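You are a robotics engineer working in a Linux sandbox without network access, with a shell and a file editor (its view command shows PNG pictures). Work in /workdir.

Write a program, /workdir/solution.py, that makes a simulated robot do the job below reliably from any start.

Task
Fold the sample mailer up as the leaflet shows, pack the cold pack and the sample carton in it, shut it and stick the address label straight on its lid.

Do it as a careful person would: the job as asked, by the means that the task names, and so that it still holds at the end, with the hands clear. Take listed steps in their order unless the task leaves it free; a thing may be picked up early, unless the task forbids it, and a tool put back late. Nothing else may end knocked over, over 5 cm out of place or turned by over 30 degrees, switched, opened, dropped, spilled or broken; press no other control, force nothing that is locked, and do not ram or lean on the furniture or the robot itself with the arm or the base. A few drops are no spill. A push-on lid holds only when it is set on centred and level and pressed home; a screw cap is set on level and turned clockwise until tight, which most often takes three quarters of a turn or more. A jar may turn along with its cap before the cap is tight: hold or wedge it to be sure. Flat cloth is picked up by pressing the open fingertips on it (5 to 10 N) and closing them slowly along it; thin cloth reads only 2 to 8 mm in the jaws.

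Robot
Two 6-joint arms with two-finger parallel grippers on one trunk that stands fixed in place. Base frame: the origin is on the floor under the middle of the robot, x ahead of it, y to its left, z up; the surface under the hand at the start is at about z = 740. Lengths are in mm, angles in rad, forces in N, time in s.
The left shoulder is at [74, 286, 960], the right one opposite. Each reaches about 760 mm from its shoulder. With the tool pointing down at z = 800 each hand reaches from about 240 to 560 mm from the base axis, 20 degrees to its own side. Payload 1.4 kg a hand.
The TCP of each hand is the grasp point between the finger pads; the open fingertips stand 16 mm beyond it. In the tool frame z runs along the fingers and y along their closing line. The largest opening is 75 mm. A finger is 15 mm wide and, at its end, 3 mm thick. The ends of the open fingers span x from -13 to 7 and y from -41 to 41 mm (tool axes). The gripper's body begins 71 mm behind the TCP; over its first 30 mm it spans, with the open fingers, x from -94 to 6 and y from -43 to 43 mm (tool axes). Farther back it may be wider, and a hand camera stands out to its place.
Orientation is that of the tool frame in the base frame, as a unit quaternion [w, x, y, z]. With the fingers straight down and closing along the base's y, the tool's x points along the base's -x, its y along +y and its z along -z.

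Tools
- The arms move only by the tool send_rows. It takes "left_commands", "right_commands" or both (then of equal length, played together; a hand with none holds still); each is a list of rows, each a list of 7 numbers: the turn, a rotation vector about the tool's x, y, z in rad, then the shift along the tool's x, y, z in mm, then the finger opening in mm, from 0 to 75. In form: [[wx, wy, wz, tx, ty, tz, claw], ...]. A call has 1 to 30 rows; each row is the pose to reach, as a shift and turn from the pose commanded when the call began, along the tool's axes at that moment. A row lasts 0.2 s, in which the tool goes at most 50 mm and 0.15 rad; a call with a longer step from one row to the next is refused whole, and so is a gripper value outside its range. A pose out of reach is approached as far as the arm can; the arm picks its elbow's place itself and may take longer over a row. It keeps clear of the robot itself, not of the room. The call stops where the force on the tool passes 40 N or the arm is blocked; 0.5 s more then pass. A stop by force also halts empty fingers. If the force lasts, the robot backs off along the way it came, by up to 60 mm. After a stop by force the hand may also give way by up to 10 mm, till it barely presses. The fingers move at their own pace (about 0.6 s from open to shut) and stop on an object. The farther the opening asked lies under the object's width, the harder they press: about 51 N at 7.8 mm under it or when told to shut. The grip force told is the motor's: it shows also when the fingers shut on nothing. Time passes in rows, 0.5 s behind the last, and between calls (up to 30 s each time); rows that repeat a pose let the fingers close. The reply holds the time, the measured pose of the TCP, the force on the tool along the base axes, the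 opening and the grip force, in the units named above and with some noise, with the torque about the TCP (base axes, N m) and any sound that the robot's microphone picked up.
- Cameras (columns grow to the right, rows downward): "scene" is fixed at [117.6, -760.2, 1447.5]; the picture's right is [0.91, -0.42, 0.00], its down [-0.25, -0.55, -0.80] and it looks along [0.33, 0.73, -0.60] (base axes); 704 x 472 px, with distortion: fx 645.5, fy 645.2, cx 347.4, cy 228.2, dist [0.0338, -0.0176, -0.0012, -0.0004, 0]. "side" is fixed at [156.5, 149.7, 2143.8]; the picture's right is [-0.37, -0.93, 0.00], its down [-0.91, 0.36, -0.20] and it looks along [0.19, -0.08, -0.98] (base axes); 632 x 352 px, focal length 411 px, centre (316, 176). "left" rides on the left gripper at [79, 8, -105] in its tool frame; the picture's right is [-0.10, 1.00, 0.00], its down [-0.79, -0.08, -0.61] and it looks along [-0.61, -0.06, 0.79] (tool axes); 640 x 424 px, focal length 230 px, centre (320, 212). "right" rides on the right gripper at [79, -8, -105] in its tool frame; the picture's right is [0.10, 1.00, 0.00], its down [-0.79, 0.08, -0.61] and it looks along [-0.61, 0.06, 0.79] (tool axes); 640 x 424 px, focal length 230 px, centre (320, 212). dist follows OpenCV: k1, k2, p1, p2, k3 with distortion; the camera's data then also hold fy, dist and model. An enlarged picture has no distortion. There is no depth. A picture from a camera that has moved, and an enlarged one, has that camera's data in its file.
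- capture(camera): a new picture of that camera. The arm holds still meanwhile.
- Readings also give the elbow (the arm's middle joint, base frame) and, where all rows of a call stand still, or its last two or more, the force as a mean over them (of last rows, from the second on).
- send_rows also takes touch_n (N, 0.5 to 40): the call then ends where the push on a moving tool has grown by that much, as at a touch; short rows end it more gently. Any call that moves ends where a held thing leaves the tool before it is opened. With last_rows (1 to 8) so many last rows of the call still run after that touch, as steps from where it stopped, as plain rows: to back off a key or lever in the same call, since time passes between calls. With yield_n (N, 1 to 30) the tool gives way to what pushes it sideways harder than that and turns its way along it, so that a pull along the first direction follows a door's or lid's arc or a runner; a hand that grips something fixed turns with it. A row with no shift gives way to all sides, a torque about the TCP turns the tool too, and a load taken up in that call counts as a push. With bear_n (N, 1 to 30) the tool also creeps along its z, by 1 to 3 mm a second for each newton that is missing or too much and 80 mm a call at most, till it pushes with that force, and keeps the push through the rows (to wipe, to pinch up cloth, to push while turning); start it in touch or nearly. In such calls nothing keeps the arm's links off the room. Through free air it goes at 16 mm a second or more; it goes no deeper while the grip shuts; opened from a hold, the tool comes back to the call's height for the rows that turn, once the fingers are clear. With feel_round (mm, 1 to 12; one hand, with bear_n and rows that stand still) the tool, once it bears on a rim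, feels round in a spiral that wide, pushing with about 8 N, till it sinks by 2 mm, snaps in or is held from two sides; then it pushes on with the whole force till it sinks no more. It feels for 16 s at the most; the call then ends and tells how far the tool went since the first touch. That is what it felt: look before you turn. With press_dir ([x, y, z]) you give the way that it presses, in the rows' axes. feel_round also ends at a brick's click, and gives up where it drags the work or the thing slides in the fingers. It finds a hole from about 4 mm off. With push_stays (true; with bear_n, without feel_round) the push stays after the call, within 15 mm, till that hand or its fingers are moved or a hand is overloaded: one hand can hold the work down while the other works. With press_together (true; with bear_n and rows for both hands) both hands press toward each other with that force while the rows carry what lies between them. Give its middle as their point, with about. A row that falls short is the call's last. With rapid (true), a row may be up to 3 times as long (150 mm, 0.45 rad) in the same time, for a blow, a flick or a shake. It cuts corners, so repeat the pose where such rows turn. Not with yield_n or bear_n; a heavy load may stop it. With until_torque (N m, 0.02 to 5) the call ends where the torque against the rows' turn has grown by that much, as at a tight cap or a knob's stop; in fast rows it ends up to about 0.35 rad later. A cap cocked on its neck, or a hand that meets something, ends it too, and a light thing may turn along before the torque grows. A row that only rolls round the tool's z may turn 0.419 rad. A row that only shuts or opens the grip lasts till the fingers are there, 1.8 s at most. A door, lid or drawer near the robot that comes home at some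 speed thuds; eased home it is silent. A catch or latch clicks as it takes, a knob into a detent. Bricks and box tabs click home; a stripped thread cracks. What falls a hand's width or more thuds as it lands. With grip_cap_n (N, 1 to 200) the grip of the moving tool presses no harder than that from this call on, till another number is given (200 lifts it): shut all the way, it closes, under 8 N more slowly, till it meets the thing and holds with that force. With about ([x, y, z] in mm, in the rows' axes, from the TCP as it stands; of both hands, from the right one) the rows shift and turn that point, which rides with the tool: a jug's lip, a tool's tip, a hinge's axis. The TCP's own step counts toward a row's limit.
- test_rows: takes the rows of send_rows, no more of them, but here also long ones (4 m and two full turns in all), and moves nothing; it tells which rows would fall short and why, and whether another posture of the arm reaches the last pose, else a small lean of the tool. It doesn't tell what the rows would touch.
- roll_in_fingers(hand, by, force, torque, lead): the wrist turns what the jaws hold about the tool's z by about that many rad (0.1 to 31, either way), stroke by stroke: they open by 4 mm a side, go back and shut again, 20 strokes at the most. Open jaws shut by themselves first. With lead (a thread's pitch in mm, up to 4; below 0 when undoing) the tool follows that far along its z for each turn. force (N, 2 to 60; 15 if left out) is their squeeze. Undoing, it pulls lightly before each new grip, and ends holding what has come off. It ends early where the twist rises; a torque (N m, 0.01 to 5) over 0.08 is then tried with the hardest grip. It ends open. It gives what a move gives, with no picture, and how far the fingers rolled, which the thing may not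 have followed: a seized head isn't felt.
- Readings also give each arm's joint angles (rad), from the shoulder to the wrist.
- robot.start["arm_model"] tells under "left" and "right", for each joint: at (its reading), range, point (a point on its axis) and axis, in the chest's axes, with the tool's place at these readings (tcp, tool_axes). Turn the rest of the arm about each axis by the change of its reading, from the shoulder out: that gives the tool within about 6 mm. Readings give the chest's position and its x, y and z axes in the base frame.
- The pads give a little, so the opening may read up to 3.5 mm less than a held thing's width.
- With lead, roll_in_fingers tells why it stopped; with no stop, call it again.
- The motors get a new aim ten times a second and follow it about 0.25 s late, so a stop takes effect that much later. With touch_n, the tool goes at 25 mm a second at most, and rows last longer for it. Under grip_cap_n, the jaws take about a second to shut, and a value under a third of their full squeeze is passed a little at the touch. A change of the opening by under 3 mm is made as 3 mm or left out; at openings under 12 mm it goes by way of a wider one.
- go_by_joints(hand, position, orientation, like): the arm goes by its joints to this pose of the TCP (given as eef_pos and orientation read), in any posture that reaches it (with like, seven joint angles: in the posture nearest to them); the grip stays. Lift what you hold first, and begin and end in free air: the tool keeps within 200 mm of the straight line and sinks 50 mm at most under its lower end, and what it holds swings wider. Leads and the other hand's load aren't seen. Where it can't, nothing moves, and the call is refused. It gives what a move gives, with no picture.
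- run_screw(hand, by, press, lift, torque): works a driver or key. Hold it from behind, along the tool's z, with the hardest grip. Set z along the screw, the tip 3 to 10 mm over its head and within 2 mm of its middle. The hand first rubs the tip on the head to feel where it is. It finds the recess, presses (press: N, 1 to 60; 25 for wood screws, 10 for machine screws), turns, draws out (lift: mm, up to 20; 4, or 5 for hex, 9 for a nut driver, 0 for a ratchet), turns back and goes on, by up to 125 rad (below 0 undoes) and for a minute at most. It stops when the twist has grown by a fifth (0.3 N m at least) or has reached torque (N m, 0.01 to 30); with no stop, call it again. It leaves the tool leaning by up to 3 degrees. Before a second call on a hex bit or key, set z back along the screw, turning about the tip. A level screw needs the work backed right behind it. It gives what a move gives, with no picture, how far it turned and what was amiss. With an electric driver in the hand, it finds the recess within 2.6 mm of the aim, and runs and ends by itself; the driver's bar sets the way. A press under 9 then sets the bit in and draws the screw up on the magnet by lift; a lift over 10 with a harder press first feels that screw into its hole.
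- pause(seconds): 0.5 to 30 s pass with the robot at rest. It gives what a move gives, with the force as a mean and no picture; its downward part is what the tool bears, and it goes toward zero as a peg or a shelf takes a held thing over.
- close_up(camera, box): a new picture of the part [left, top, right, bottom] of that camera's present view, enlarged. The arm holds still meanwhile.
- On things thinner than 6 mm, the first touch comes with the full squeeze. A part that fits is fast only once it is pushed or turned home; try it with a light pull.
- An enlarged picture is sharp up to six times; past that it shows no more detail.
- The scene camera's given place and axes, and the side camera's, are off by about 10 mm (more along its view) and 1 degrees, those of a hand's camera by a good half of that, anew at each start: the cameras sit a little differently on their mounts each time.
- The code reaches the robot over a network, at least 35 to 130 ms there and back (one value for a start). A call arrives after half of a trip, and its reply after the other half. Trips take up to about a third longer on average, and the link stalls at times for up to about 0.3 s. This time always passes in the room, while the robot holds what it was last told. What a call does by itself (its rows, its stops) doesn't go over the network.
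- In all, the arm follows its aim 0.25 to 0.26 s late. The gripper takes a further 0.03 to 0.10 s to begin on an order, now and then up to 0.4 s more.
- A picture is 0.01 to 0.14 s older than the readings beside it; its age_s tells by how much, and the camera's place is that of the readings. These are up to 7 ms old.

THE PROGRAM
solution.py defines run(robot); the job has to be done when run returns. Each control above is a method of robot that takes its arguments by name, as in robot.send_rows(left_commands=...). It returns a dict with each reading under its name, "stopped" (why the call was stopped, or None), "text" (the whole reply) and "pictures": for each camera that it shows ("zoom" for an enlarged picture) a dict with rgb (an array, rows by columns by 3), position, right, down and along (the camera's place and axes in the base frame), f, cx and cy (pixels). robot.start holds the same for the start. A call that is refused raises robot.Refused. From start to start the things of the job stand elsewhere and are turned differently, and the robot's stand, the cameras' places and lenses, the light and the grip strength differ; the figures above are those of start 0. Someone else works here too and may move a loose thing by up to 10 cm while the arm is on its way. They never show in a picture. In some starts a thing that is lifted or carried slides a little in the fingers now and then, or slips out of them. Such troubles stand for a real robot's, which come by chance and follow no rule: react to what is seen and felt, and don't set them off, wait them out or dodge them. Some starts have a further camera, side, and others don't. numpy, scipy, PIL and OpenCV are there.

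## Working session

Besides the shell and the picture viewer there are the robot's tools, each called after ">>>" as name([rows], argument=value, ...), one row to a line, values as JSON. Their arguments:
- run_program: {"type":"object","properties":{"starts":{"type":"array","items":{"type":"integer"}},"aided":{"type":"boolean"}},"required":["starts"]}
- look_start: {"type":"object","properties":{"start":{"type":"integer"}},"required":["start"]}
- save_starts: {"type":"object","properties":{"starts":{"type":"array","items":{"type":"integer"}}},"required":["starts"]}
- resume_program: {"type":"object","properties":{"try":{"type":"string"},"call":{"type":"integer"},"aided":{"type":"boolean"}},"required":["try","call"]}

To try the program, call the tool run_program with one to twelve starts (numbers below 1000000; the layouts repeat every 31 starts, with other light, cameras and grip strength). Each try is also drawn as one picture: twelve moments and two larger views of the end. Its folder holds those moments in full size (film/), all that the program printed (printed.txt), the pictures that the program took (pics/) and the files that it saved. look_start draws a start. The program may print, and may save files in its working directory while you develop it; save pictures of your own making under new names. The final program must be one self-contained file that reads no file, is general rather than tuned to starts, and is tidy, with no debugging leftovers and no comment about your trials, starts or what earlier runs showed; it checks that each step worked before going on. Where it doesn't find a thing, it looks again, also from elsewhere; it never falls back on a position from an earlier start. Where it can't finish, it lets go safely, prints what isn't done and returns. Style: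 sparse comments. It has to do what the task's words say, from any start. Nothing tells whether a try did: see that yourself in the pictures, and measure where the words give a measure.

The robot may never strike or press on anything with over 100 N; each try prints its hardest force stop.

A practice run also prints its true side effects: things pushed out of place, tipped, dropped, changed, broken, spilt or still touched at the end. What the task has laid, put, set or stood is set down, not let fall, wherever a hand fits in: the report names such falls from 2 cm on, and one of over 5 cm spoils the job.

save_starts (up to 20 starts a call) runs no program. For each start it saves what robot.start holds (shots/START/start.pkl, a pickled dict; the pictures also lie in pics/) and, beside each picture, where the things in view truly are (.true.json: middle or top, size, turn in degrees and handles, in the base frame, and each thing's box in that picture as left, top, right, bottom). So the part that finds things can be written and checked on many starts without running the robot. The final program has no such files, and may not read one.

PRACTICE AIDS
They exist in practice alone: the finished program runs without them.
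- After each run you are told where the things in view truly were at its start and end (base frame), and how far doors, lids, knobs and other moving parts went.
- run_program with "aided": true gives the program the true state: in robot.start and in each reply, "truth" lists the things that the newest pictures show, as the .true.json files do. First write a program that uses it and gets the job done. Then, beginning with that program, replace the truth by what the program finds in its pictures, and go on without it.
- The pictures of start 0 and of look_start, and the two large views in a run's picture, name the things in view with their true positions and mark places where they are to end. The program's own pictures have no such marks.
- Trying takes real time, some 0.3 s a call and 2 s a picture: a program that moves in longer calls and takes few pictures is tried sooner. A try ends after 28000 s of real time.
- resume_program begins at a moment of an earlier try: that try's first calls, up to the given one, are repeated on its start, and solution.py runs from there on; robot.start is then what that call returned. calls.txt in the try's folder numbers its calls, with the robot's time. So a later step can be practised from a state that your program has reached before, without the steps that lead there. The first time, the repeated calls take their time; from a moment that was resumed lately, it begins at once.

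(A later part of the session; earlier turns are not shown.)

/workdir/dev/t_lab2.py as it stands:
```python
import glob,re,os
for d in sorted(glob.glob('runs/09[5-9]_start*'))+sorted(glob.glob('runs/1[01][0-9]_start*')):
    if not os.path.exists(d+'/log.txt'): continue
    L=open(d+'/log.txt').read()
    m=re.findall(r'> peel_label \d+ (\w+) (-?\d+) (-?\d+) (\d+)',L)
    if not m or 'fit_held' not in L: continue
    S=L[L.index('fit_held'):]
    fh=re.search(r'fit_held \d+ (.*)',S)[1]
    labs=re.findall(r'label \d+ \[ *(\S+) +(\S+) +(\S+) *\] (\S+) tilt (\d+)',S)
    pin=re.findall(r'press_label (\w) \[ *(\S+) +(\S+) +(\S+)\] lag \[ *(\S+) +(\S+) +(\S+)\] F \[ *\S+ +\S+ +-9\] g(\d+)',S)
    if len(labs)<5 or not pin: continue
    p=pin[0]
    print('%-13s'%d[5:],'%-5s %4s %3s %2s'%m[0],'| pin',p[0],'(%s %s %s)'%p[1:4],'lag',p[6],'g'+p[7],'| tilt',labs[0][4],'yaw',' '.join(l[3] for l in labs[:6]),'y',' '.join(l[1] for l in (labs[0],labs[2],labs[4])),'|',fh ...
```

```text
[491] stop in roll_side<roll_sides stopped in row 6 (right hand): the held thing left the tool; the commanded pose is now the measured one
done calls 788 pics 293 2639s

start 122: the program ran to its end; ended at 1451 s after 771 calls; force stops 0; side effects: none; picture: runs/116_start122/film.png
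truly, at the start (base frame, mm): sample mailer middle [295.0, -54.0, 741.0], turned -73.0 degrees; cold pack middle [515.0, 212.0, 749.0], turned -76.0 degrees; sample mailer inside top [299.0, -53.0, 743.0], turned -73.0 degrees; sample carton middle [273.0, 302.0, 749.0], turned 100.0 degrees; address label middle [561.0, -289.0, 816.0], turned -113.0 degrees; sample mailer left back ear middle [348.0, 79.0, 741.0], turned to 0.0 degrees (shut 90.0, open 0.0); sample mailer right outer wall middle [331.0, -169.0, 741.0], turned to -0.0 degrees (shut 90.0, open 0.0); sample mailer left wall top middle [250.0, 94.0, 741.0], turned to 0.0 degrees (shut 90.0, open 0.0); sample mailer left outer wall middle [260.0, 61.0, 741.0], turned to -0.0 degrees (shut 90.0, open 0.0); sample mailer left inner wall middle [240.0, 127.0, 741.0], turned to 0.0 degrees (shut 90.0, open 0.0); sample mailer right wall top middle [341.0, -202.0, 741.0], turned to 0.0 degrees (shut 90.0, open 0.0); sample mailer right front ear middle [243.0, -186.0, 741.0], turned to -0.0 degrees (shut 90.0, open 0.0); sample mailer right back ear middle [413.0, -134.0, 741.0], turned to 0.0 degrees (shut 90.0, open 0.0); sample mailer front wall middle [209.0, -80.0, 741.0], turned to 0.0 degrees (shut 90.0, open 0.0); sample mailer right inner wall middle [351.0, -235.0, 741.0], turned to 0.0 degrees (shut 90.0, open 0.0); sample mailer back wall middle [382.0, -27.0, 741.0], turned to -0.0 degrees (shut 90.0, open 0.0)
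truly, at the end (base frame, mm): sample mailer middle [390.0, 73.0, 741.0], turned -79.0 degrees; cold pack middle [404.0, 39.0, 752.0], turned 11.0 degrees; sample mailer inside top [394.0, 74.0, 743.0], turned -79.0 degrees; sample carton middle [393.0, 101.0, 752.0], turned -168.0 degrees; address label middle [395.0, 54.0, 804.0], turned -77.0 degrees; sample mailer left wall top middle [373.0, 157.0, 805.0], turned to 89.3 degrees (shut 90.0, open 0.0); sample mailer left front ear middle [341.0, 150.0, 772.0], turned to 89.5 degrees (shut 90.0, open 0.0); sample mailer left outer wall middle [373.0, 160.0, 773.0], turned to 89.6 degrees (shut 90.0, open 0.0); sample mailer left inner wall middle [374.0, 153.0, 774.0], turned to 90.0 degrees (shut 90.0, open 0.0); sample mailer left back ear middle [405.0, 163.0, 771.0], turned to 89.5 degrees (shut 90.0, open 0.0); sample mailer left lid wing middle [377.0, 144.0, 779.0], turned to 103.2 degrees (shut 90.0, open 0.0)
truly, parts that move: sample mailer left back ear turns from 90 (shut) to 0 (open) degrees: 0 at the start, -33.4 to 172 on the way, 89.5 at the end; sample mailer right outer wall turns from 90 (shut) to 0 (open) degrees: -0 at the start, -0 to 90.4 on the way, 89.6 at the end; sample mailer left wall top turns from 90 (shut) to 0 (open) degrees: 0 at the start, 0 to 98.6 on the way, 89.3 at the end; sample mailer left outer wall turns from 90 (shut) to 0 (open) degrees: -0 at the start, -8 to 90.6 on the way, 89.6 at the end; sample mailer left inner wall turns from 90 (shut) to 0 (open) degrees: 0 at the start, 0 to 111.6 on the way, 90 at the end; sample mailer right wall top turns from 90 (shut) to 0 (open) degrees: 0 at the start, -0.3 to 99.5 on the way, 90.3 at the end; sample mailer right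 front ear turns from 90 (shut) to 0 (open) degrees: -0 at the start, -0 to 172 on the way, 89.5 at the end; sample mailer right back ear turns from 90 (shut) to 0 (open) degrees: 0 at the start, -34.7 to 172 on the way, 89.5 at the end
[436] stop in roll_side<roll_sides stopped in row 6 (left hand): the held thing left the tool; the commanded pose is now the measured one
[494] stop in roll_side<roll_sides stopped in row 6 (right hand): the held thing left the tool; the commanded pose is now the measured one
done calls 771 pics 295 2544s

start 128: the program ran to its end; ended at 1415 s after 783 calls; force stops 0; side effects: none; picture: runs/116_start128/film.png
truly, at the start (base frame, mm): sample mailer middle [474.0, 64.0, 741.0], turned 138.0 degrees; cold pack middle [613.0, 269.0, 749.0], turned -15.0 degrees; sample mailer inside top [471.0, 61.0, 743.0], turned 138.0 degrees; sample carton middle [504.0, 356.0, 749.0], turned 10.0 degrees; address label middle [655.0, -391.0, 816.0], turned -56.0 degrees; sample mailer right lid wing middle [279.0, -4.0, 741.0], turned to 0.0 degrees (shut 90.0, open 0.0); sample mailer tuck flap middle [299.0, -134.0, 741.0], turned to -0.0 degrees (shut 90.0, open 0.0); sample mailer lid middle [355.0, -70.0, 741.0], turned to -0.0 degrees (shut 90.0, open 0.0); sample mailer right back ear middle [332.0, 71.0, 741.0], turned to 0.0 degrees (shut 90.0, open 0.0); sample mailer back wall middle [414.0, -4.0, 741.0], turned to -0.0 degrees (shut 90.0, open 0.0); sample mailer left lid wing middle [430.0, -137.0, 741.0], turned to 0.0 degrees (shut 90.0, open 0.0); sample mailer left back ear middle [498.0, -77.0, 741.0], turned to 0.0 degrees (shut 90.0, open 0.0); sample mailer right outer wall middle [384.0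, 143.0, 741.0], turned to -0.0 degrees (shut 90.0, open 0.0); sample mailer right wall top middle [358.0, 167.0, 741.0], turned to 0.0 degrees (shut 90.0, open 0.0); sample mailer right inner wall middle [333.0, 189.0, 741.0], turned to 0.0 degrees (shut 90.0, open 0.0); sample mailer left outer wall middle [564.0, -16.0, 741.0], turned to -0.0 degrees (shut 90.0, open 0.0)
truly, at the end (base frame, mm): sample mailer middle [390.0, 80.0, 741.0], turned -76.0 degrees; cold pack middle [406.0, 45.0, 752.0], turned 14.0 degrees; sample mailer inside top [394.0, 81.0, 743.0], turned -76.0 degrees; sample carton middle [391.0, 113.0, 752.0], turned 14.0 degrees; address label middle [392.0, 60.0, 804.0], turned -75.0 degrees; sample mailer left wall top middle [370.0, 163.0, 805.0], turned to 89.3 degrees (shut 90.0, open 0.0); sample mailer left front ear middle [337.0, 155.0, 772.0], turned to 89.5 degrees (shut 90.0, open 0.0); sample mailer left outer wall middle [369.0, 166.0, 773.0], turned to 89.6 degrees (shut 90.0, open 0.0); sample mailer left inner wall middle [371.0, 159.0, 774.0], turned to 90.0 degrees (shut 90.0, open 0.0); sample mailer left back ear middle [401.0, 171.0, 771.0], turned to 89.5 degrees (shut 90.0, open 0.0); sample mailer left lid wing middle [373.0, 150.0, 779.0], turned to 103.2 degrees (shut 90.0, open 0.0)
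truly, parts that move: sample mailer right lid wing turns from 90 (shut) to 0 (open) degrees: 0 at the start, -1.5 to 152.7 on the way, 89.1 at the end; sample mailer tuck flap turns from 90 (shut) to 0 (open) degrees: -0 at the start, -0 to 134.3 on the way, 88.5 at the end; sample mailer lid turns from 90 (shut) to 0 (open) degrees: -0 at the start, -1.5 to 91.2 on the way, 91.1 at the end; sample mailer right back ear turns from 90 (shut) to 0 (open) degrees: 0 at the start, -40.9 to 172 on the way, 89.5 at the end; sample mailer back wall turns from 90 (shut) to 0 (open) degrees: -0 at the start, -1.9 to 151.1 on the way, 91.2 at the end; sample mailer left lid wing turns from 90 (shut) to 0 (open) degrees: 0 at the start, 0 to 172 on the way, 103.2 at the end; sample mailer left back ear turns from 90 (shut) to 0 (open) degrees: 0 at the start, -38.3 to 172 on the way, 89.5 at the end; sample mailer right outer wall turns from 90 (shut) to 0 (open) degrees: -0 at the start, -0 to 90.5 on the way, 89.6 at the end
[443] stop in roll_side<roll_sides stopped in row 6 (left hand): the held thing left the tool; the commanded pose is now the measured one
[484] stop in roll_side<roll_sides stopped in row 6 (right hand): the held thing left the tool; the commanded pose is now the measured one
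done calls 783 pics 282 2462s

start 132: the program ran to its end; ended at 1504 s after 831 calls; force stops 0; side effects: none; picture: runs/116_start132/film.png
truly, at the start (base frame, mm): sample mailer middle [451.0, 19.0, 741.0], turned -155.0 degrees; cold pack middle [335.0, 244.0, 749.0], turned -38.0 degrees; sample mailer inside top [452.0, 16.0, 743.0], turned -155.0 degrees; sample carton middle [373.0, 404.0, 749.0], turned -22.0 degrees; address label middle [413.0, -388.0, 816.0], turned -55.0 degrees; sample mailer right inner wall middle [280.0, -62.0, 741.0], turned to 0.0 degrees (shut 90.0, open 0.0); sample mailer right wall top middle [311.0, -47.0, 741.0], turned to 0.0 degrees (shut 90.0, open 0.0); sample mailer right outer wall middle [342.0, -32.0, 741.0], turned to -0.0 degrees (shut 90.0, open 0.0); sample mailer front wall middle [412.0, 101.0, 741.0], turned to 0.0 degrees (shut 90.0, open 0.0); sample mailer right front ear middle [312.0, 52.0, 741.0], turned to -0.0 degrees (shut 90.0, open 0.0); sample mailer right back ear middle [388.0, -109.0, 741.0], turned to 0.0 degrees (shut 90.0, open 0.0); sample mailer left front ear middle [513.0, 147.0, 741.0], turned to -0.0 degrees (shut 90.0, open 0.0); sample mailer right lid wing middle [437.0, -187.0, 741.0], turned to 0.0 degrees (shut 90.0, open 0.0); sample mailer left outer wall middle [559.0, 71.0, 741.0], turned to -0.0 degrees (shut 90.0, open 0.0); sample mailer back wall middle [489.0, -63.0, 741.0], turned to -0.0 degrees (shut 90.0, open 0.0); sample mailer left wall top middle [591.0, 85.0, 741.0], turned to 0.0 degrees (shut 90.0, open 0.0)
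truly, at the end (base frame, mm): sample mailer middle [396.0, 98.0, 741.0], turned -77.0 degrees; cold pack middle [407.0, 63.0, 752.0], turned 12.0 degrees; sample mailer inside top [400.0, 98.0, 743.0], turned -77.0 degrees; sample carton middle [393.0, 125.0, 752.0], turned 13.0 degrees; address label middle [399.0, 78.0, 804.0], turned -75.0 degrees; label feeder middle [463.0, -353.0, 777.0], turned -55.0 degrees; sample mailer left wall top middle [377.0, 181.0, 805.0], turned to 89.1 degrees (shut 90.0, open 0.0); sample mailer left front ear middle [344.0, 173.0, 772.0], turned to 89.5 degrees (shut 90.0, open 0.0); sample mailer left outer wall middle [376.0, 184.0, 773.0], turned to 89.6 degrees (shut 90.0, open 0.0); sample mailer left inner wall middle [377.0, 177.0, 774.0], turned to 90.3 degrees (shut 90.0, open 0.0); sample mailer left back ear middle [408.0, 188.0, 771.0], turned to 89.5 degrees (shut 90.0, open 0.0); sample mailer left lid wing middle [380.0, 167.0, 779.0], turned to 103.2 degrees (shut 90.0, open 0.0); sample mailer lid middle [396.0, 98.0, 802.0], turned to 91.1 degrees (shut 90.0, open 0.0); sample mailer front wall middle [338.0, 84.0, 773.0], turned to 89.2 degrees (shut 90.0, open 0.0); sample mailer tuck flap middle [341.0, 85.0, 772.0], turned to 88.5 degrees (shut 90.0, open 0.0)
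truly, parts that move: sample mailer right inner wall turns from 90 (shut) to 0 (open) degrees: 0 at the start, 0 to 109.3 on the way, 89.6 at the end; sample mailer right wall top turns from 90 (shut) to 0 (open) degrees: 0 at the start, -0.3 to 99.6 on the way, 89.8 at the end; sample mailer right outer wall turns from 90 (shut) to 0 (open) degrees: -0 at the start, -0 to 90.4 on the way, 89.6 at the end; sample mailer front wall turns from 90 (shut) to 0 (open) degrees: 0 at the start, 0 to 91.2 on the way, 89.2 at the end; sample mailer right front ear turns from 90 (shut) to 0 (open) degrees: -0 at the start, -0 to 172 on the way, 89.5 at the end; sample mailer right back ear turns from 90 (shut) to 0 (open) degrees: 0 at the start, -27.8 to 172 on the way, 89.5 at the end; sample mailer left front ear turns from 90 (shut) to 0 (open) degrees: -0 at the start, -0 to 172 on the way, 89.5 at the end; sample mailer right lid wing turns from 90 (shut) to 0 (open) degrees: 0 at the start, 0 to 152.9 on the way, 89.1 at the end
[317] stop in take_front<raise_walls stopped in row 5 (left hand): the held thing left the tool; the commanded pose is now the measured one
[536] stop in roll_side<roll_sides stopped in row 6 (right hand): the held thing left the tool; the commanded pose is now the measured one
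done calls 831 pics 297 2572s

start 40: the program ran to its end; ended at 1395 s after 780 calls; force stops 0; side effects: none; picture: runs/116_start40/film.png
truly, at the start (base frame, mm): sample mailer middle [426.0, 170.0, 741.0], turned 2.0 degrees; cold pack middle [593.0, 321.0, 749.0], turned 45.0 degrees; sample mailer inside top [426.0, 174.0, 743.0], turned 2.0 degrees; sample carton middle [473.0, 583.0, 749.0], turned 51.0 degrees; address label middle [582.0, -142.0, 816.0], turned -130.0 degrees; sample mailer left front ear middle [319.0, 76.0, 741.0], turned to -0.0 degrees (shut 90.0, open 0.0); sample mailer left lid wing middle [318.0, 346.0, 741.0], turned to 0.0 degrees (shut 90.0, open 0.0); sample mailer left wall top middle [271.0, 164.0, 741.0], turned to -0.0 degrees (shut 90.0, open 0.0); sample mailer front wall middle [430.0, 80.0, 741.0], turned to 0.0 degrees (shut 90.0, open 0.0); sample mailer left inner wall middle [237.0, 162.0, 741.0], turned to -0.0 degrees (shut 90.0, open 0.0); sample mailer left outer wall middle [306.0, 165.0, 741.0], turned to -0.0 degrees (shut 90.0, open 0.0); sample mailer lid middle [419.0, 349.0, 741.0], turned to -0.0 degrees (shut 90.0, open 0.0); sample mailer left back ear middle [311.0, 254.0, 741.0], turned to 0.0 degrees (shut 90.0, open 0.0); sample mailer tuck flap middle [415.0, 434.0, 741.0], turned to -0.0 degrees (shut 90.0, open 0.0); sample mailer back wall middle [422.0, 261.0, 741.0], turned to -0.0 degrees (shut 90.0, open 0.0); sample mailer right lid wing middle [519.0, 354.0, 741.0], turned to 0.0 degrees (shut 90.0, open 0.0)
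truly, at the end (base frame, mm): sample mailer middle [399.0, 69.0, 741.0], turned -85.0 degrees; cold pack middle [408.0, 33.0, 752.0], turned 5.0 degrees; sample mailer inside top [403.0, 69.0, 743.0], turned -85.0 degrees; sample carton middle [403.0, 99.0, 752.0], turned 5.0 degrees; address label middle [399.0, 52.0, 804.0], turned -81.0 degrees; sample mailer left wall top middle [392.0, 153.0, 805.0], turned to 89.0 degrees (shut 90.0, open 0.0); sample mailer left front ear middle [359.0, 150.0, 772.0], turned to 89.5 degrees (shut 90.0, open 0.0); sample mailer left outer wall middle [392.0, 157.0, 773.0], turned to 89.6 degrees (shut 90.0, open 0.0); sample mailer left inner wall middle [392.0, 150.0, 774.0], turned to 90.3 degrees (shut 90.0, open 0.0); sample mailer left lid wing middle [394.0, 140.0, 779.0], turned to 103.1 degrees (shut 90.0, open 0.0); sample mailer left back ear middle [424.0, 156.0, 771.0], turned to 89.5 degrees (shut 90.0, open 0.0)
truly, parts that move: sample mailer left front ear turns from 90 (shut) to 0 (open) degrees: -0 at the start, -0 to 172 on the way, 89.5 at the end; sample mailer left lid wing turns from 90 (shut) to 0 (open) degrees: 0 at the start, 0 to 172 on the way, 103.1 at the end; sample mailer left wall top turns from 90 (shut) to 0 (open) degrees: -0 at the start, -0 to 98.3 on the way, 89 at the end; sample mailer front wall turns from 90 (shut) to 0 (open) degrees: 0 at the start, 0 to 91.5 on the way, 89.4 at the end; sample mailer left inner wall turns from 90 (shut) to 0 (open) degrees: -0 at the start, -0 to 109.7 on the way, 90.3 at the end; sample mailer left outer wall turns from 90 (shut) to 0 (open) degrees: -0 at the start, -5.2 to 90.6 on the way, 89.6 at the end; sample mailer lid turns from 90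 (shut) to 0 (open) degrees: -0 at the start, -2.2 to 91.3 on the way, 91.3 at the end; sample mailer left back ear turns from 90 (shut) to 0 (open) degrees: 0 at the start, -32.3 to 172 on the way, 89.5 at the end
[284] stop in take_front<raise_walls stopped in row 5 (left hand): the held thing left the tool; the commanded pose is now the measured one
done calls 780 pics 277 2413s

start 48: the program ran to its end; ended at 1518 s after 827 calls; force stops 0; side effects: none; picture: runs/116_start48/film.png
truly, at the start (base frame, mm): sample mailer middle [529.0, -86.0, 741.0], turned 124.0 degrees; cold pack middle [520.0, 342.0, 749.0], turned 24.0 degrees; sample mailer inside top [526.0, -88.0, 743.0], turned 124.0 degrees; sample carton middle [360.0, 310.0, 749.0], turned 62.0 degrees; address label middle [546.0, -391.0, 816.0], turned -74.0 degrees; sample mailer right lid wing middle [324.0, -102.0, 741.0], turned to 0.0 degrees (shut 90.0, open 0.0); sample mailer lid middle [380.0, -185.0, 741.0], turned to -0.0 degrees (shut 90.0, open 0.0); sample mailer tuck flap middle [309.0, -233.0, 741.0], turned to -0.0 degrees (shut 90.0, open 0.0); sample mailer right inner wall middle [424.0, 71.0, 741.0], turned to 0.0 degrees (shut 90.0, open 0.0); sample mailer right back ear middle [393.0, -43.0, 741.0], turned to 0.0 degrees (shut 90.0, open 0.0); sample mailer back wall middle [454.0, -136.0, 741.0], turned to -0.0 degrees (shut 90.0, open 0.0); sample mailer right wall top middle [443.0, 43.0, 741.0], turned to 0.0 degrees (shut 90.0, open 0.0); sample mailer right outer wall middle [463.0, 14.0, 741.0], turned to -0.0 degrees (shut 90.0, open 0.0); sample mailer left lid wing middle [435.0, -269.0, 741.0], turned to 0.0 degrees (shut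 90.0, open 0.0); sample mailer left back ear middle [517.0, -228.0, 741.0], turned to 0.0 degrees (shut 90.0, open 0.0); sample mailer right front ear middle [542.0, 56.0, 741.0], turned to -0.0 degrees (shut 90.0, open 0.0)
truly, at the end (base frame, mm): sample mailer middle [386.0, 74.0, 741.0], turned -80.0 degrees; cold pack middle [398.0, 39.0, 752.0], turned 10.0 degrees; sample mailer inside top [390.0, 75.0, 743.0], turned -80.0 degrees; sample carton middle [386.0, 103.0, 752.0], turned 10.0 degrees; address label middle [388.0, 52.0, 804.0], turned -78.0 degrees; sample mailer left wall top middle [371.0, 158.0, 805.0], turned to 89.6 degrees (shut 90.0, open 0.0); sample mailer left front ear middle [339.0, 152.0, 772.0], turned to 89.5 degrees (shut 90.0, open 0.0); sample mailer left outer wall middle [371.0, 161.0, 773.0], turned to 89.6 degrees (shut 90.0, open 0.0); sample mailer left inner wall middle [372.0, 154.0, 774.0], turned to 89.8 degrees (shut 90.0, open 0.0); sample mailer left lid wing middle [374.0, 144.0, 779.0], turned to 103.2 degrees (shut 90.0, open 0.0); sample mailer left back ear middle [403.0, 163.0, 771.0], turned to 89.5 degrees (shut 90.0, open 0.0); label feeder middle [605.0, -374.0, 777.0], turned -74.0 degrees
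truly, parts that move: sample mailer right lid wing turns from 90 (shut) to 0 (open) degrees: 0 at the start, 0 to 149.8 on the way, 89.1 at the end; sample mailer lid turns from 90 (shut) to 0 (open) degrees: -0 at the start, -3.1 to 91.2 on the way, 91.2 at the end; sample mailer tuck flap turns from 90 (shut) to 0 (open) degrees: -0 at the start, -0 to 136.5 on the way, 88.4 at the end; sample mailer right inner wall turns from 90 (shut) to 0 (open) degrees: 0 at the start, 0 to 109.8 on the way, 90.5 at the end; sample mailer right back ear turns from 90 (shut) to 0 (open) degrees: 0 at the start, -32.6 to 172 on the way, 89.5 at the end; sample mailer back wall turns from 90 (shut) to 0 (open) degrees: -0 at the start, -3.9 to 149.1 on the way, 91.1 at the end; sample mailer right wall top turns from 90 (shut) to 0 (open) degrees: 0 at the start, -0.3 to 99.4 on the way, 88.8 at the end; sample mailer right outer wall turns from 90 (shut) to 0 (open) degrees: -0 at the start, -0 to 90.5 on the way, 89.6 at the end
[332] stop in take_front<raise_walls stopped in row 5 (left hand): the held thing left the tool; the commanded pose is now the measured one
done calls 827 pics 285 2589s

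start 144: the program ran to its end; ended at 1362 s after 738 calls; force stops 0; side effects: none; picture: runs/116_start144/film.png
truly, at the start (base frame, mm): sample mailer middle [343.0, 57.0, 741.0], turned -73.0 degrees; cold pack middle [351.0, 457.0, 749.0], turned -21.0 degrees; sample mailer inside top [347.0, 58.0, 743.0], turned -73.0 degrees; sample carton middle [505.0, 362.0, 749.0], turned -180.0 degrees; address label middle [302.0, -342.0, 816.0], turned -54.0 degrees; sample mailer right front ear middle [291.0, -76.0, 741.0], turned to -0.0 degrees (shut 90.0, open 0.0); sample mailer left wall top middle [297.0, 205.0, 741.0], turned to 0.0 degrees (shut 90.0, open 0.0); sample mailer left inner wall middle [287.0, 237.0, 741.0], turned to 0.0 degrees (shut 90.0, open 0.0); sample mailer left outer wall middle [308.0, 171.0, 741.0], turned to -0.0 degrees (shut 90.0, open 0.0); sample mailer front wall middle [257.0, 30.0, 741.0], turned to 0.0 degrees (shut 90.0, open 0.0); sample mailer left back ear middle [395.0, 189.0, 741.0], turned to 0.0 degrees (shut 90.0, open 0.0); sample mailer right outer wall middle [379.0, -58.0, 741.0], turned to -0.0 degrees (shut 90.0, open 0.0); sample mailer right wall top middle [389.0, -91.0, 741.0], turned to 0.0 degrees (shut 90.0, open 0.0); sample mailer left front ear middle [225.0, 136.0, 741.0], turned to -0.0 degrees (shut 90.0, open 0.0); sample mailer right inner wall middle [399.0, -124.0, 741.0], turned to 0.0 degrees (shut 90.0, open 0.0); sample mailer left lid wing middle [485.0, 206.0, 741.0], turned to 0.0 degrees (shut 90.0, open 0.0)
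truly, at the end (base frame, mm): sample mailer middle [388.0, 115.0, 741.0], turned -80.0 degrees; cold pack middle [400.0, 79.0, 752.0], turned 9.0 degrees; sample mailer inside top [392.0, 115.0, 743.0], turned -80.0 degrees; sample carton middle [391.0, 145.0, 752.0], turned -169.0 degrees; address label middle [392.0, 97.0, 804.0], turned -78.0 degrees; label feeder middle [352.0, -306.0, 777.0], turned -54.0 degrees; sample mailer left wall top middle [373.0, 199.0, 805.0], turned to 89.4 degrees (shut 90.0, open 0.0); sample mailer left front ear middle [340.0, 193.0, 772.0], turned to 89.5 degrees (shut 90.0, open 0.0); sample mailer left outer wall middle [372.0, 202.0, 773.0], turned to 89.6 degrees (shut 90.0, open 0.0); sample mailer left inner wall middle [374.0, 195.0, 774.0], turned to 90.0 degrees (shut 90.0, open 0.0); sample mailer left lid wing middle [376.0, 186.0, 779.0], turned to 103.2 degrees (shut 90.0, open 0.0); sample mailer left back ear middle [405.0, 204.0, 771.0], turned to 89.5 degrees (shut 90.0, open 0.0); sample mailer lid middle [388.0, 115.0, 802.0], turned to 91.4 degrees (shut 90.0, open 0.0); sample mailer front wall middle [329.0, 105.0, 773.0], turned to 89.4 degrees (shut 90.0, open 0.0); sample mailer tuck flap middle [332.0, 105.0, 772.0], turned to 88.1 degrees (shut 90.0, open 0.0); sample mailer back wall middle [445.0, 125.0, 773.0], turned to 90.9 degrees (shut 90.0, open 0.0)
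truly, parts that move: sample mailer right front ear turns from 90 (shut) to 0 (open) degrees: -0 at the start, -0 to 172 on the way, 89.5 at the end; sample mailer left wall top turns from 90 (shut) to 0 (open) degrees: 0 at the start, 0 to 99 on the way, 89.4 at the end; sample mailer left inner wall turns from 90 (shut) to 0 (open) degrees: 0 at the start, 0 to 111 on the way, 90 at the end; sample mailer left outer wall turns from 90 (shut) to 0 (open) degrees: -0 at the start, -6.3 to 90.6 on the way, 89.6 at the end; sample mailer front wall turns from 90 (shut) to 0 (open) degrees: 0 at the start, 0 to 90.4 on the way, 89.4 at the end; sample mailer left back ear turns from 90 (shut) to 0 (open) degrees: 0 at the start, -34.9 to 172 on the way, 89.5 at the end; sample mailer right outer wall turns from 90 (shut) to 0 (open) degrees: -0 at the start, -0 to 90.4 on the way, 89.6 at the end; sample mailer right wall top turns from 90 (shut) to 0 (open) degrees: 0 at the start, -0.3 to 99.7 on the way, 89.3 at the end
[451] stop in roll_side<roll_sides stopped in row 6 (right hand): the held thing left the tool; the commanded pose is now the measured one
done calls 738 pics 286 2337s

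start 123: the program ran to its end; ended at 1370 s after 719 calls; force stops 0; side effects: none; picture: runs/116_start123/film.png
truly, at the start (base frame, mm): sample mailer middle [340.0, 9.0, 741.0], turned -104.0 degrees; cold pack middle [372.0, 285.0, 749.0], turned -145.0 degrees; sample mailer inside top [343.0, 8.0, 743.0], turned -104.0 degrees; sample carton middle [403.0, 529.0, 749.0], turned -74.0 degrees; address label middle [487.0, -287.0, 816.0], turned -110.0 degrees; sample mailer left inner wall middle [386.0, 192.0, 741.0], turned to 0.0 degrees (shut 90.0, open 0.0); sample mailer right front ear middle [226.0, -77.0, 741.0], turned to -0.0 degrees (shut 90.0, open 0.0); sample mailer right outer wall middle [310.0, -107.0, 741.0], turned to -0.0 degrees (shut 90.0, open 0.0); sample mailer left wall top middle [378.0, 159.0, 741.0], turned to 0.0 degrees (shut 90.0, open 0.0); sample mailer right wall top middle [301.0, -141.0, 741.0], turned to 0.0 degrees (shut 90.0, open 0.0); sample mailer front wall middle [252.0, 31.0, 741.0], turned to 0.0 degrees (shut 90.0, open 0.0); sample mailer right inner wall middle [293.0, -174.0, 741.0], turned to 0.0 degrees (shut 90.0, open 0.0); sample mailer left outer wall middle [369.0, 125.0, 741.0], turned to -0.0 degrees (shut 90.0, open 0.0); sample mailer left front ear middle [281.0, 139.0, 741.0], turned to -0.0 degrees (shut 90.0, open 0.0); sample mailer right back ear middle [399.0, -121.0, 741.0], turned to 0.0 degrees (shut 90.0, open 0.0); sample mailer back wall middle [427.0, -13.0, 741.0], turned to -0.0 degrees (shut 90.0, open 0.0)
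truly, at the end (base frame, mm): sample mailer middle [392.0, 106.0, 741.0], turned -77.0 degrees; cold pack middle [404.0, 72.0, 752.0], turned -168.0 degrees; sample mailer inside top [396.0, 107.0, 743.0], turned -77.0 degrees; sample carton middle [393.0, 137.0, 752.0], turned -167.0 degrees; address label middle [405.0, 87.0, 804.0], turned -78.0 degrees; sample mailer left wall top middle [373.0, 190.0, 805.0], turned to 89.1 degrees (shut 90.0, open 0.0); sample mailer left front ear middle [341.0, 182.0, 772.0], turned to 89.5 degrees (shut 90.0, open 0.0); sample mailer left outer wall middle [372.0, 193.0, 773.0], turned to 89.6 degrees (shut 90.0, open 0.0); sample mailer left inner wall middle [374.0, 186.0, 774.0], turned to 90.2 degrees (shut 90.0, open 0.0); sample mailer left lid wing middle [377.0, 177.0, 779.0], turned to 103.2 degrees (shut 90.0, open 0.0); sample mailer left back ear middle [405.0, 197.0, 771.0], turned to 89.5 degrees (shut 90.0, open 0.0); label feeder middle [544.0, -308.0, 777.0], turned -110.0 degrees; sample mailer lid middle [392.0, 107.0, 802.0], turned to 91.2 degrees (shut 90.0, open 0.0); sample mailer front wall middle [334.0, 93.0, 773.0], turned to 89.3 degrees (shut 90.0, open 0.0); sample mailer tuck flap middle [337.0, 94.0, 772.0], turned to 88.4 degrees (shut 90.0, open 0.0)
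truly, parts that move: sample mailer left inner wall turns from 90 (shut) to 0 (open) degrees: 0 at the start, 0 to 110.3 on the way, 90.2 at the end; sample mailer right front ear turns from 90 (shut) to 0 (open) degrees: -0 at the start, -0 to 172 on the way, 89.5 at the end; sample mailer right outer wall turns from 90 (shut) to 0 (open) degrees: -0 at the start, -0 to 90.4 on the way, 89.6 at the end; sample mailer left wall top turns from 90 (shut) to 0 (open) degrees: 0 at the start, 0 to 98.5 on the way, 89.1 at the end; sample mailer right wall top turns from 90 (shut) to 0 (open) degrees: 0 at the start, -0.3 to 99.5 on the way, 89.9 at the end; sample mailer front wall turns from 90 (shut) to 0 (open) degrees: 0 at the start, 0 to 91 on the way, 89.3 at the end; sample mailer right inner wall turns from 90 (shut) to 0 (open) degrees: 0 at the start, 0 to 105.5 on the way, 89.5 at the end; sample mailer left outer wall turns from 90 (shut) to 0 (open) degrees: -0 at the start, -9.4 to 90.6 on the way, 89.6 at the end

done calls 719 pics 277 2354s
```

```bash
cd /workdir && python dev/t_lab2.py 2>&1 | grep ^116; cat dev/lg.sh; cat src/k_shut.py
```

```text
116_start112  left    25  90  6 | pin r (-45 0 72) lag 7 g20 | tilt 28 yaw 0.3 0.3 -0.7 -0.7 -0.7 -0.7 y -2.1 -2.9 -2.7 | (2.5 -2.0 -0.4) true (1.6 -2.1 -0.3) tilt 33
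116_start117  left    30  90  9 | pin r (-45 0 72) lag 9 g20 | tilt 27 yaw -0.1 -0.1 -1.1 -1.1 -1.1 -1.1 y -3.9 -4.2 -3.7 | (-2.3 7.9 0.8) true (-2.6 6.7 2.0) tilt 33
116_start118  left    25  90  3 | pin r (-45 0 72) lag 6 g21 | tilt 26 yaw -0.5 0.5 -0.5 -0.5 -1.5 -1.5 y -1.3 -1.2 -1. | (2.1 2.1 0.3) true (1.6 3.3 0.6) tilt 33
116_start122  right  155 -90  6 | pin l (-16 0 69) lag 6 g20 | tilt 19 yaw 0.6 -0.4 1.6 1.6 1.6 1.6 y 0.6 1.2 0.8 | (-6.3 -0.4 0.1) true (-3.7 -0.6 -0.1) tilt 23
116_start123  right  150 -90  9 | pin l (-15 0 71) lag 4 g20 | tilt 27 yaw -1.7 -2.7 -1.7 -1.7 -0.7 -0.7 y 8. 8.8 8.6 | (-3.1 -7.3 -0.1) true (-1.9 -7.3 -0.9) tilt 28
116_start128  right  100 -90  3 | pin l (-10 15 69) lag 3 g0 | tilt 24 yaw -0.4 -0.4 -0.4 2.6 1.6 -0.4 y 1.9 0.7 -0. | (2.3 -2.5 0.5) true (4.9 -1.6 -0.1) tilt 24
116_start132  right  105 -90 12 | pin l (-10 15 69) lag 3 g0 | tilt 24 yaw -1.1 -0.1 -0.1 4.9 3.9 0.9 y 4.6 2.6 1.9 | (-0.4 -2.6 0.9) true (2.8 -1.3 -0.0) tilt 24
116_start144  right  125 -90 30 | pin l (20 13 70) lag 4 g0 | tilt 24 yaw 2.1 2.1 0.1 2.1 2.1 2.1 y 1.8 2.1 0.5 | (0.1 -1.7 2.8) true (3.0 -0.6 4.5) tilt 24
116_start180  left    25  90  3 | pin r (-45 0 72) lag 7 g20 | tilt 26 yaw 0.6 0.6 0.6 0.6 0.6 -0.4 y 0.5 0.4 0.6 | (1.1 1.4 -0.6) true (-0.5 3.0 0.9) tilt 33
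116_start40   left   115 -90  3 | pin r (-11 8 71) lag 7 g0 | tilt 25 yaw 1.5 3.5 3.5 4.5 4.5 4.5 y 0.3 -0.6 -2.6 | (-7.0 0.8 1.8) true (-7.1 -0.3 3.5) tilt 25
116_start48   right  110 -90  3 | pin l (-10 15 69) lag 4 g0 | tilt 24 yaw -0.2 0.8 -0.2 4.8 4.8 0.8 y 2.9 -0.6 -0.3 | None true (5.9 -1.5 0.2) tilt 23
#!/bin/bash
# lg.sh RUN [from-pattern] [m]   (m: with moves)
f=/workdir/runs/$1/log.txt
sed -n "/${2:-=====}/,\$p" $f | grep -v -E '^\s+(File|~|\^)|^    [a-zA-Z~^]|^!! look|^Traceback' | { [ -z "$3" ] && grep -v -E '^   m[0-9]' || cat; } | sed -E 's/ (LFE|LBE|RFE|RBE|LO|RO|LT|LI|RT|RI|FW|BW)(8[7-9]|9[0-3])\b//g; s/  +/ /g; s/\[ /[/g; s/ le ri sc si//; s/ [0-9.]+s$//; s/ \| off$//' | cut -c1-170


# ---------------------------------------------------------------- shutting the lid

@insisting("the lid could not be gripped")
def hold_lid(b):
    grip = frame("lid", b.angles) @ inv(frame("lid", {"back": 90})) @ tool((-62, 59, 122), 0, 70)
    b.approach("right", 40, backed(grip, 95), to(grip, 12, hold=1))
    b.do("right", [to(claw=0, hold=4)])
    held = b.pinches("right")
    if not held:
        b.let_go("right", 40, 95)
    b.look(["left"], "lid")
    return held


def flap_leg(b, crease, angle):
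    """The leg that brings a flap of the lid to this angle with one finger, the other one behind the lid."""
    model = crease.replace("right", "left")
    angles, gap = {**b.angles, model: angle}, np.interp(angle, (80, 115, 140, 172), (75, 52, 38, 8))
    x, y, tilt, lever = (-48, 278.8, 64, 42) if crease == "tuck" else (-114.7, 174, 70, 38)
    T = tool(spot(model, angles, x, y, 0), np.interp(angle, (40, 140), (20, 0)), tilt)
    T = T @ shift(0, gap / 2 + np.interp(angle, (0, 60, 120), (7, 3, 0)), 0)
    force = b.moment(crease, angle) / lever * np.interp(angle, (115, 140), (1, 0))
    return to(T, 9, frame(model, angles)[:3, 2] * force, claw=gap)


FLAP_STAGES = (0, 20, 40, 60, 70, 80, 90, 102, 115, 128, 140, 156)


def fold_flap(b, hand, crease):
    """Bends a flap toward the lid and keeps both between the fingers. The left wing is pinched flat, for a firm hold."""
    end = {"tuck": 122, "left wing": 172, "right wing": 155}[crease]
    start = flap_leg(b, crease, min(-28, b.angles[crease] - 20))[0]
    b.approach(hand, 75, backed(start, 50), to(start, 15))
    b.do(hand, [flap_leg(b, crease, k) for k in FLAP_STAGES if k < end - 5], braced=True)
    T, _, push, claw, _ = flap_leg(b, crease, end)
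    b.do(hand, [to(T, 5, push - UP, claw if end < 170 else 0, hold=4)])
    b.angles[crease] = end


def release_flap(b, hand, crease):
    """Lets the flap spring back slowly, so that it keeps its set."""
    end, rest = b.angles[crease], 0.557 * b.angles[crease]
    legs = [flap_leg(b, crease, k) for k in FLAP_STAGES[::-1] if rest - 30 < k < end - 5]
    b.do(hand, [to(T, 6, claw=claw, hold=1) for T, _, _, claw, _ in legs] + [to(backed(legs[-1][0], 55), 20)])
    b.angles[crease] = rest


@insisting("the lid's flaps do not stay in")
def fold_flaps(b):
    """Folds the wings square. The tuck flap is left wider, for its spring is what keeps the lid shut."""
    fresh = b.angles["right wing"] < 35
    if fresh:
        hold_lid(b)
    else:
        fold_flap(b, "right", "right wing")
    if b.angles["tuck"] < 52:
        fold_flap(b, "left", "tuck")
        release_flap(b, "left", "tuck")
        b.look(["left"], "tuck", "lid")
    fold_flap(b, "left", "left wing")
    if fresh:
        b.let_go("right", 40, 95)
        b.look([])
        fold_flap(b, "right", "right wing")
    b.look([])
    for hand in HANDS:
        release_flap(b, hand, hand + " wing")
    b.look(HANDS, "lid", "tuck", "left wing", "right wing")
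    return min(b.angles["left wing"], b.angles["right wing"]) > 76 and b.angles["tuck"] > 50


def lower_lid(b):
    """Lowers the lid with its tuck flap pinched inward, so that this passes behind the front wall."""
    hinge = vec(0, 59, 64.5)

    def normal(angle):
        return frame("lid", {"back": 90, "lid": angle})[:3, 2]

    def on_lid(angle, radius, gap, force, lean=0, more=0, hold=0):
        T = tool(spot("lid", {"back": 90, "lid": angle}, -22, 122.2 + radius, 0), 0, 14, 0, lean)
        return to(T @ shift(0, -gap / 2, 0), 7, force * normal(angle) + more, gap, hold)

    def astride(angle, tuck, wider=0, hold=0):
        """One finger on the lid and one on the flap, with the push that the two creases take."""
        angles = {"back": 90, "lid": angle, "tuck": tuck}
        contact = spot("tuck", angles, -22, 271, 0)
        span = spot("lid", angles, -22, 200, 0) - contact
        push = frame("tuck", angles)[:3, 2] * b.moment("tuck", tuck) / 34
        force = (b.moment("lid", angle) - np.cross(contact - hinge, push)[0]) / 77.8
        lean = np.degrees(np.arctan2(span[2], span[1]))
        return on_lid(angle, 77.8, min(75, np.linalg.norm(span) + wider), force, lean, push, hold)

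    def touch():
        _, y, z = tf(b.tip("left"), (0, b.gap("left") / 2, 0)) - hinge
        return np.degrees(np.arctan2(-y, z)), np.hypot(y, z)

    b.hold("right", tool((-84, -25, 66), 0, 62, 90), 12)
    start = on_lid(min(0, b.angles["lid"]) - 8, 100, 75, 0)[0]
    b.approach("left", 75, backed(start, 50), to(start, 12))
    creasing = (0, 1), *((k, 2.5) for k in range(10, 71, 10)), (55, 1), (35, 0)
    b.do("left", [on_lid(k, 100, 75, force) for k, force in creasing], braced=True)
    b.bent("lid", 70)
    rest, first = min(80, b.angles["tuck"]), np.clip(b.angles["lid"], 48, 53)
    over, *_, gap, _ = astride(first - 6, rest, 16)
    b.do("left", [to(backed(over, 25), 12, claw=gap), to(over, 7)], free=True)
    b.rig.settle("left")
    b.do("left", [astride(first, rest, 8)], braced=True)
    pinching = [astride(first, k) for k in (80, 95, 110, 122)] + [astride(first, 122, -4, hold=3)]
    b.do("left", pinching, braced=True, grip_cap_n=14)
    if b.gap("left") > 44:
        b.do("left", [to(over, 6, claw=75), to(backed(over, 70), 12)], grip_cap_n=200)
        b.lift_off("right")
        return
    b.do("left", [astride(k, 122, -4) for k in np.linspace(first, 70, 5)[1:]], braced=True)
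    (angle, radius), lean = touch(), np.degrees(np.arcsin(b.tip("left")[2, 1]))
    b.do("left", [on_lid(angle, radius, b.gap("left") + 8, 2.2, lean - 8), on_lid(angle + 1, radius, 52, 2.6, 12),
                  on_lid(angle + 3, radius, 70, 3, 4), on_lid(80, radius, 75, 4, 2)], braced=True, grip_cap_n=200)
    b.lift_off("right")
    b.do("left", [on_lid(90, radius, 75, 6), to(force=-10 * UP, hold=2)])
    b.lift_off("left", 80)
    b.angles.update({"lid": 88, "tuck": 90})


@insisting("the lid does not shut", 5)
def shut_lid(b):
    if b.angles["lid"] < 68:
        lower_lid(b)
        b.look(HANDS, "lid", "tuck")
    if b.angles["lid"] < 68:
        return False
    home = b.hold("left", tool((-10, -42, 66), 0, 14), 16) > -1.5
    b.lift_off("left")
    b.angles.update({"lid": 91 if home else 82, "tuck": 89})
    b.look(HANDS)
    return home
```

```bash
cd /workdir && sed -n '/===== 7/,$p' runs/116_start149/log.txt | grep -v '^   m' | cut -c1-220 | head -80
```

```text
===== 7 folding the lid's flaps
> fold_flaps 562
  look 567 lies_still le ri sc si share 0.81 moved (3.0 0.3 0.6) err (3.1 1.3 0.4) | FW90 BW89 LT89 RFE90 RO90 RT90 RI90 | off  0.3s
  look 574 hold_lid le ri sc si share 0.78 moved (-1.4 0.5 0.3) err (0.5 -0.1 -0.1) | BW90 LT89 RFE90 RBE90 RO90 RT90 RI90 | off  2.5s
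> fold_flap 574 left tuck
   gaps 47.9 2.5
> release_flap 578 left tuck
   gaps 74.9 2.2
  look 584 fold_flaps le ri sc si share 0.84 moved (-9.9 -17.0 2.4) err (-0.3 0.5 -0.1) | BW90 TK22 LT89 RFE90 RBE90 RO90 RT90 RI90 RW2 | off  2.5s
> fold_flap 584 left left wing
   gaps 6.5 2.5
  look 593 fold_flaps le ri sc si share 0.86 moved (5.6 8.0 2.3) err (0.0 -0.0 -0.1) | BW90 TK22 LFE90 LBE90 LO90 LT89 LI90 LW172 RT90 | off  0.6s
> fold_flap 593 right right wing
   gaps 6.5 23.8
  look 601 fold_flaps le ri sc si share 0.84 moved (3.9 2.2 0.3) err (1.3 0.3 -0.3) | BW90 TK22 LBE90 LT89 LW172 RBE90 RO90 RT90 RI90 RW153 | off  0.3s
> release_flap 601 left left wing
   gaps 74.9 23.8
> release_flap 602 right right wing
   gaps 74.9 74.9
  look 609 fold_flaps le ri sc si share 0.84 moved (-3.1 4.4 0.1) err (-0.2 0.9 -0.2) | TK22 LO90 LT89 LI90 LW103 RFE90 RO90 RT90 RI90 RW85 | off  4.3s
!! failed fold_flaps gaps 60.1 59.8 FW90 BW90 TK23 LFE90 LBE90 LO90 LT90 LI90 LW103 RFE90 RBE90 RO90 RT90 RI90 RW85
> fold_flaps 609
> fold_flap 609 right right wing
  look 615 lies_still le ri sc si share 0.85 moved (-1.5 -0.0 -0.0) err (-1.6 0.8 -0.2) | FW90 BW90 TK22 LW103 RFE90 RBE90 RO90 RT90 RI90 RW85 | off  0.7s
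   gaps 60.1 24.5
> fold_flap 618 left tuck
   gaps 48.2 24.1
> release_flap 622 left tuck
   gaps 74.9 24.1
  look 628 fold_flaps le ri sc si share 0.71 moved (-27.5 -10.9 22.2) err (-0.6 0.9 -0.1) | FW90 BW91 LID7 TK22 LW103 RFE90 RBE90 RO90 RT90 RI90 RW85 | off RW+70 TK+20 2.4s
> fold_flap 628 left left wing
   gaps 5.4 24.1
  look 636 fold_flaps le ri sc si share 0.70 moved (15.2 3.0 2.7) err (1.1 -0.1 -0.3) | LBE90 LT89 LI90 LW172 RFE90 RBE90 RO90 RT90 RI90 RW103 | off RW+52 0.4s
> release_flap 636 left left wing
   gaps 74.5 24.1
> release_flap 637 right right wing
   gaps 74.5 74.9
  look 645 fold_flaps le ri sc si share 0.88 moved (-10.9 8.7 2.8) err (0.5 0.7 -0.3) | LID5 TK22 LFE90 LBE90 LO90 LT89 LI90 LW103 RFE90 RT90 RW86 | off  5.1s
!! failed fold_flaps gaps 59.8 60.1 FW90 BW90 LID4 TK24 LFE90 LBE90 LO90 LT90 LI90 LW102 RFE90 RBE90 RO90 RT90 RI90 RW84
> fold_flaps 645
> fold_flap 645 right right wing
> take_front_right 645
  look 651 lies_still le ri sc si share 0.82 moved (-0.6 0.4 -0.2) err (-0.0 0.9 -0.3) | FW90 BW90 LID5 TK22 LW103 RFE90 RBE90 RO90 RT90 RI90 RW86 | off  0.4s
  look 662 shove le ri sc si share 0.80 moved (-1.7 -2.9 0.5) err (-0.2 -0.6 -0.1) | FW91 BW90 TK22 LFE90 LW103 RFE90 RBE90 RO90 RT90 RI90 RW85 | off  0.3s
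  look 669 pull_to_site le ri sc si share 0.89 moved (-0.7 1.0 0.3) err (-0.4 0.2 -0.3) | LID5 TK22 LFE90 LT89 LI90 LW103 RFE90 RO90 RT90 RI90 RW85 | off  1.6s
  look 675 lies_still le ri sc si share 0.81 moved (-1.3 0.3 -0.0) err (-1.7 0.5 -0.2) | FW90 BW90 LID5 TK22 LW103 RFE90 RBE90 RO90 RT90 RI90 RW85 | off  0.3s
   gaps 59.8 24.1
> fold_flap 678 left tuck
   gaps 48.2 24.1
> release_flap 682 left tuck
   gaps 74.9 24.1
  look 688 fold_flaps le ri sc si share 0.42 moved (-28.6 -9.1 19.2) err (1.0 6.2 -5.0) | FW90 BW91 LID9 TK22 LW103 RFE90 RBE90 RO90 RT90 RI90 RW86 | off RW+69 TK+19 2.0s
  look 692 fold_flaps le ri sc si share 0.73 moved (-27.2 -14.0 23.9) err (0.2 1.2 -0.3) | FW90 BW91 LID9 TK22 LW103 RFE90 RBE90 RO90 RT90 RI90 RW87 | off RW+68 TK+8 5.5s
> fold_flap 692 left left wing
   gaps 5.8 24.1
  look 700 fold_flaps le ri sc si share 0.68 moved (12.7 -1.0 2.8) err (1.3 0.3 -0.5) | LBE90 LT89 LI90 LW172 RFE90 RBE90 RO90 RT90 RI90 RW102 | off RW+53 LID+8 0.3s
> release_flap 700 left left wing
   gaps 74.9 24.1
> release_flap 701 right right wing
   gaps 74.9 74.9
  look 709 fold_flaps le ri sc si share 0.89 moved (-11.5 5.9 2.8) err (0.6 0.4 -0.5) | LID7 TK22 LFE90 LBE90 LO90 LT89 LI90 LW103 RFE90 RT90 RW86 | off  3.9s
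!! failed fold_flaps gaps 60.1 60.1 FW90 BW90 LID6 TK26 LFE90 LBE90 LO90 LT90 LI90 LW102 RFE90 RBE90 RO90 RT90 RI90 RW84
Traceback (most recent call last):
  File "solution.py", line 2988, in run
    print('=====',k,name);step(b)
                          ~~~~^^^
  File "solution.py", line 1313, in repeated
    raise Trouble(failure)
<run_path>.Trouble: the lid's flaps do not stay in

  snap end 710 (-0.6 -0.4 0.5) LID7 TK22 LFE90 LBE90 LO90 LT89 LI90 LW103 RFE90 RT90 RW86
ENDED in 7 folding the lid's flaps: Trouble("the lid's flaps do not stay in")
```

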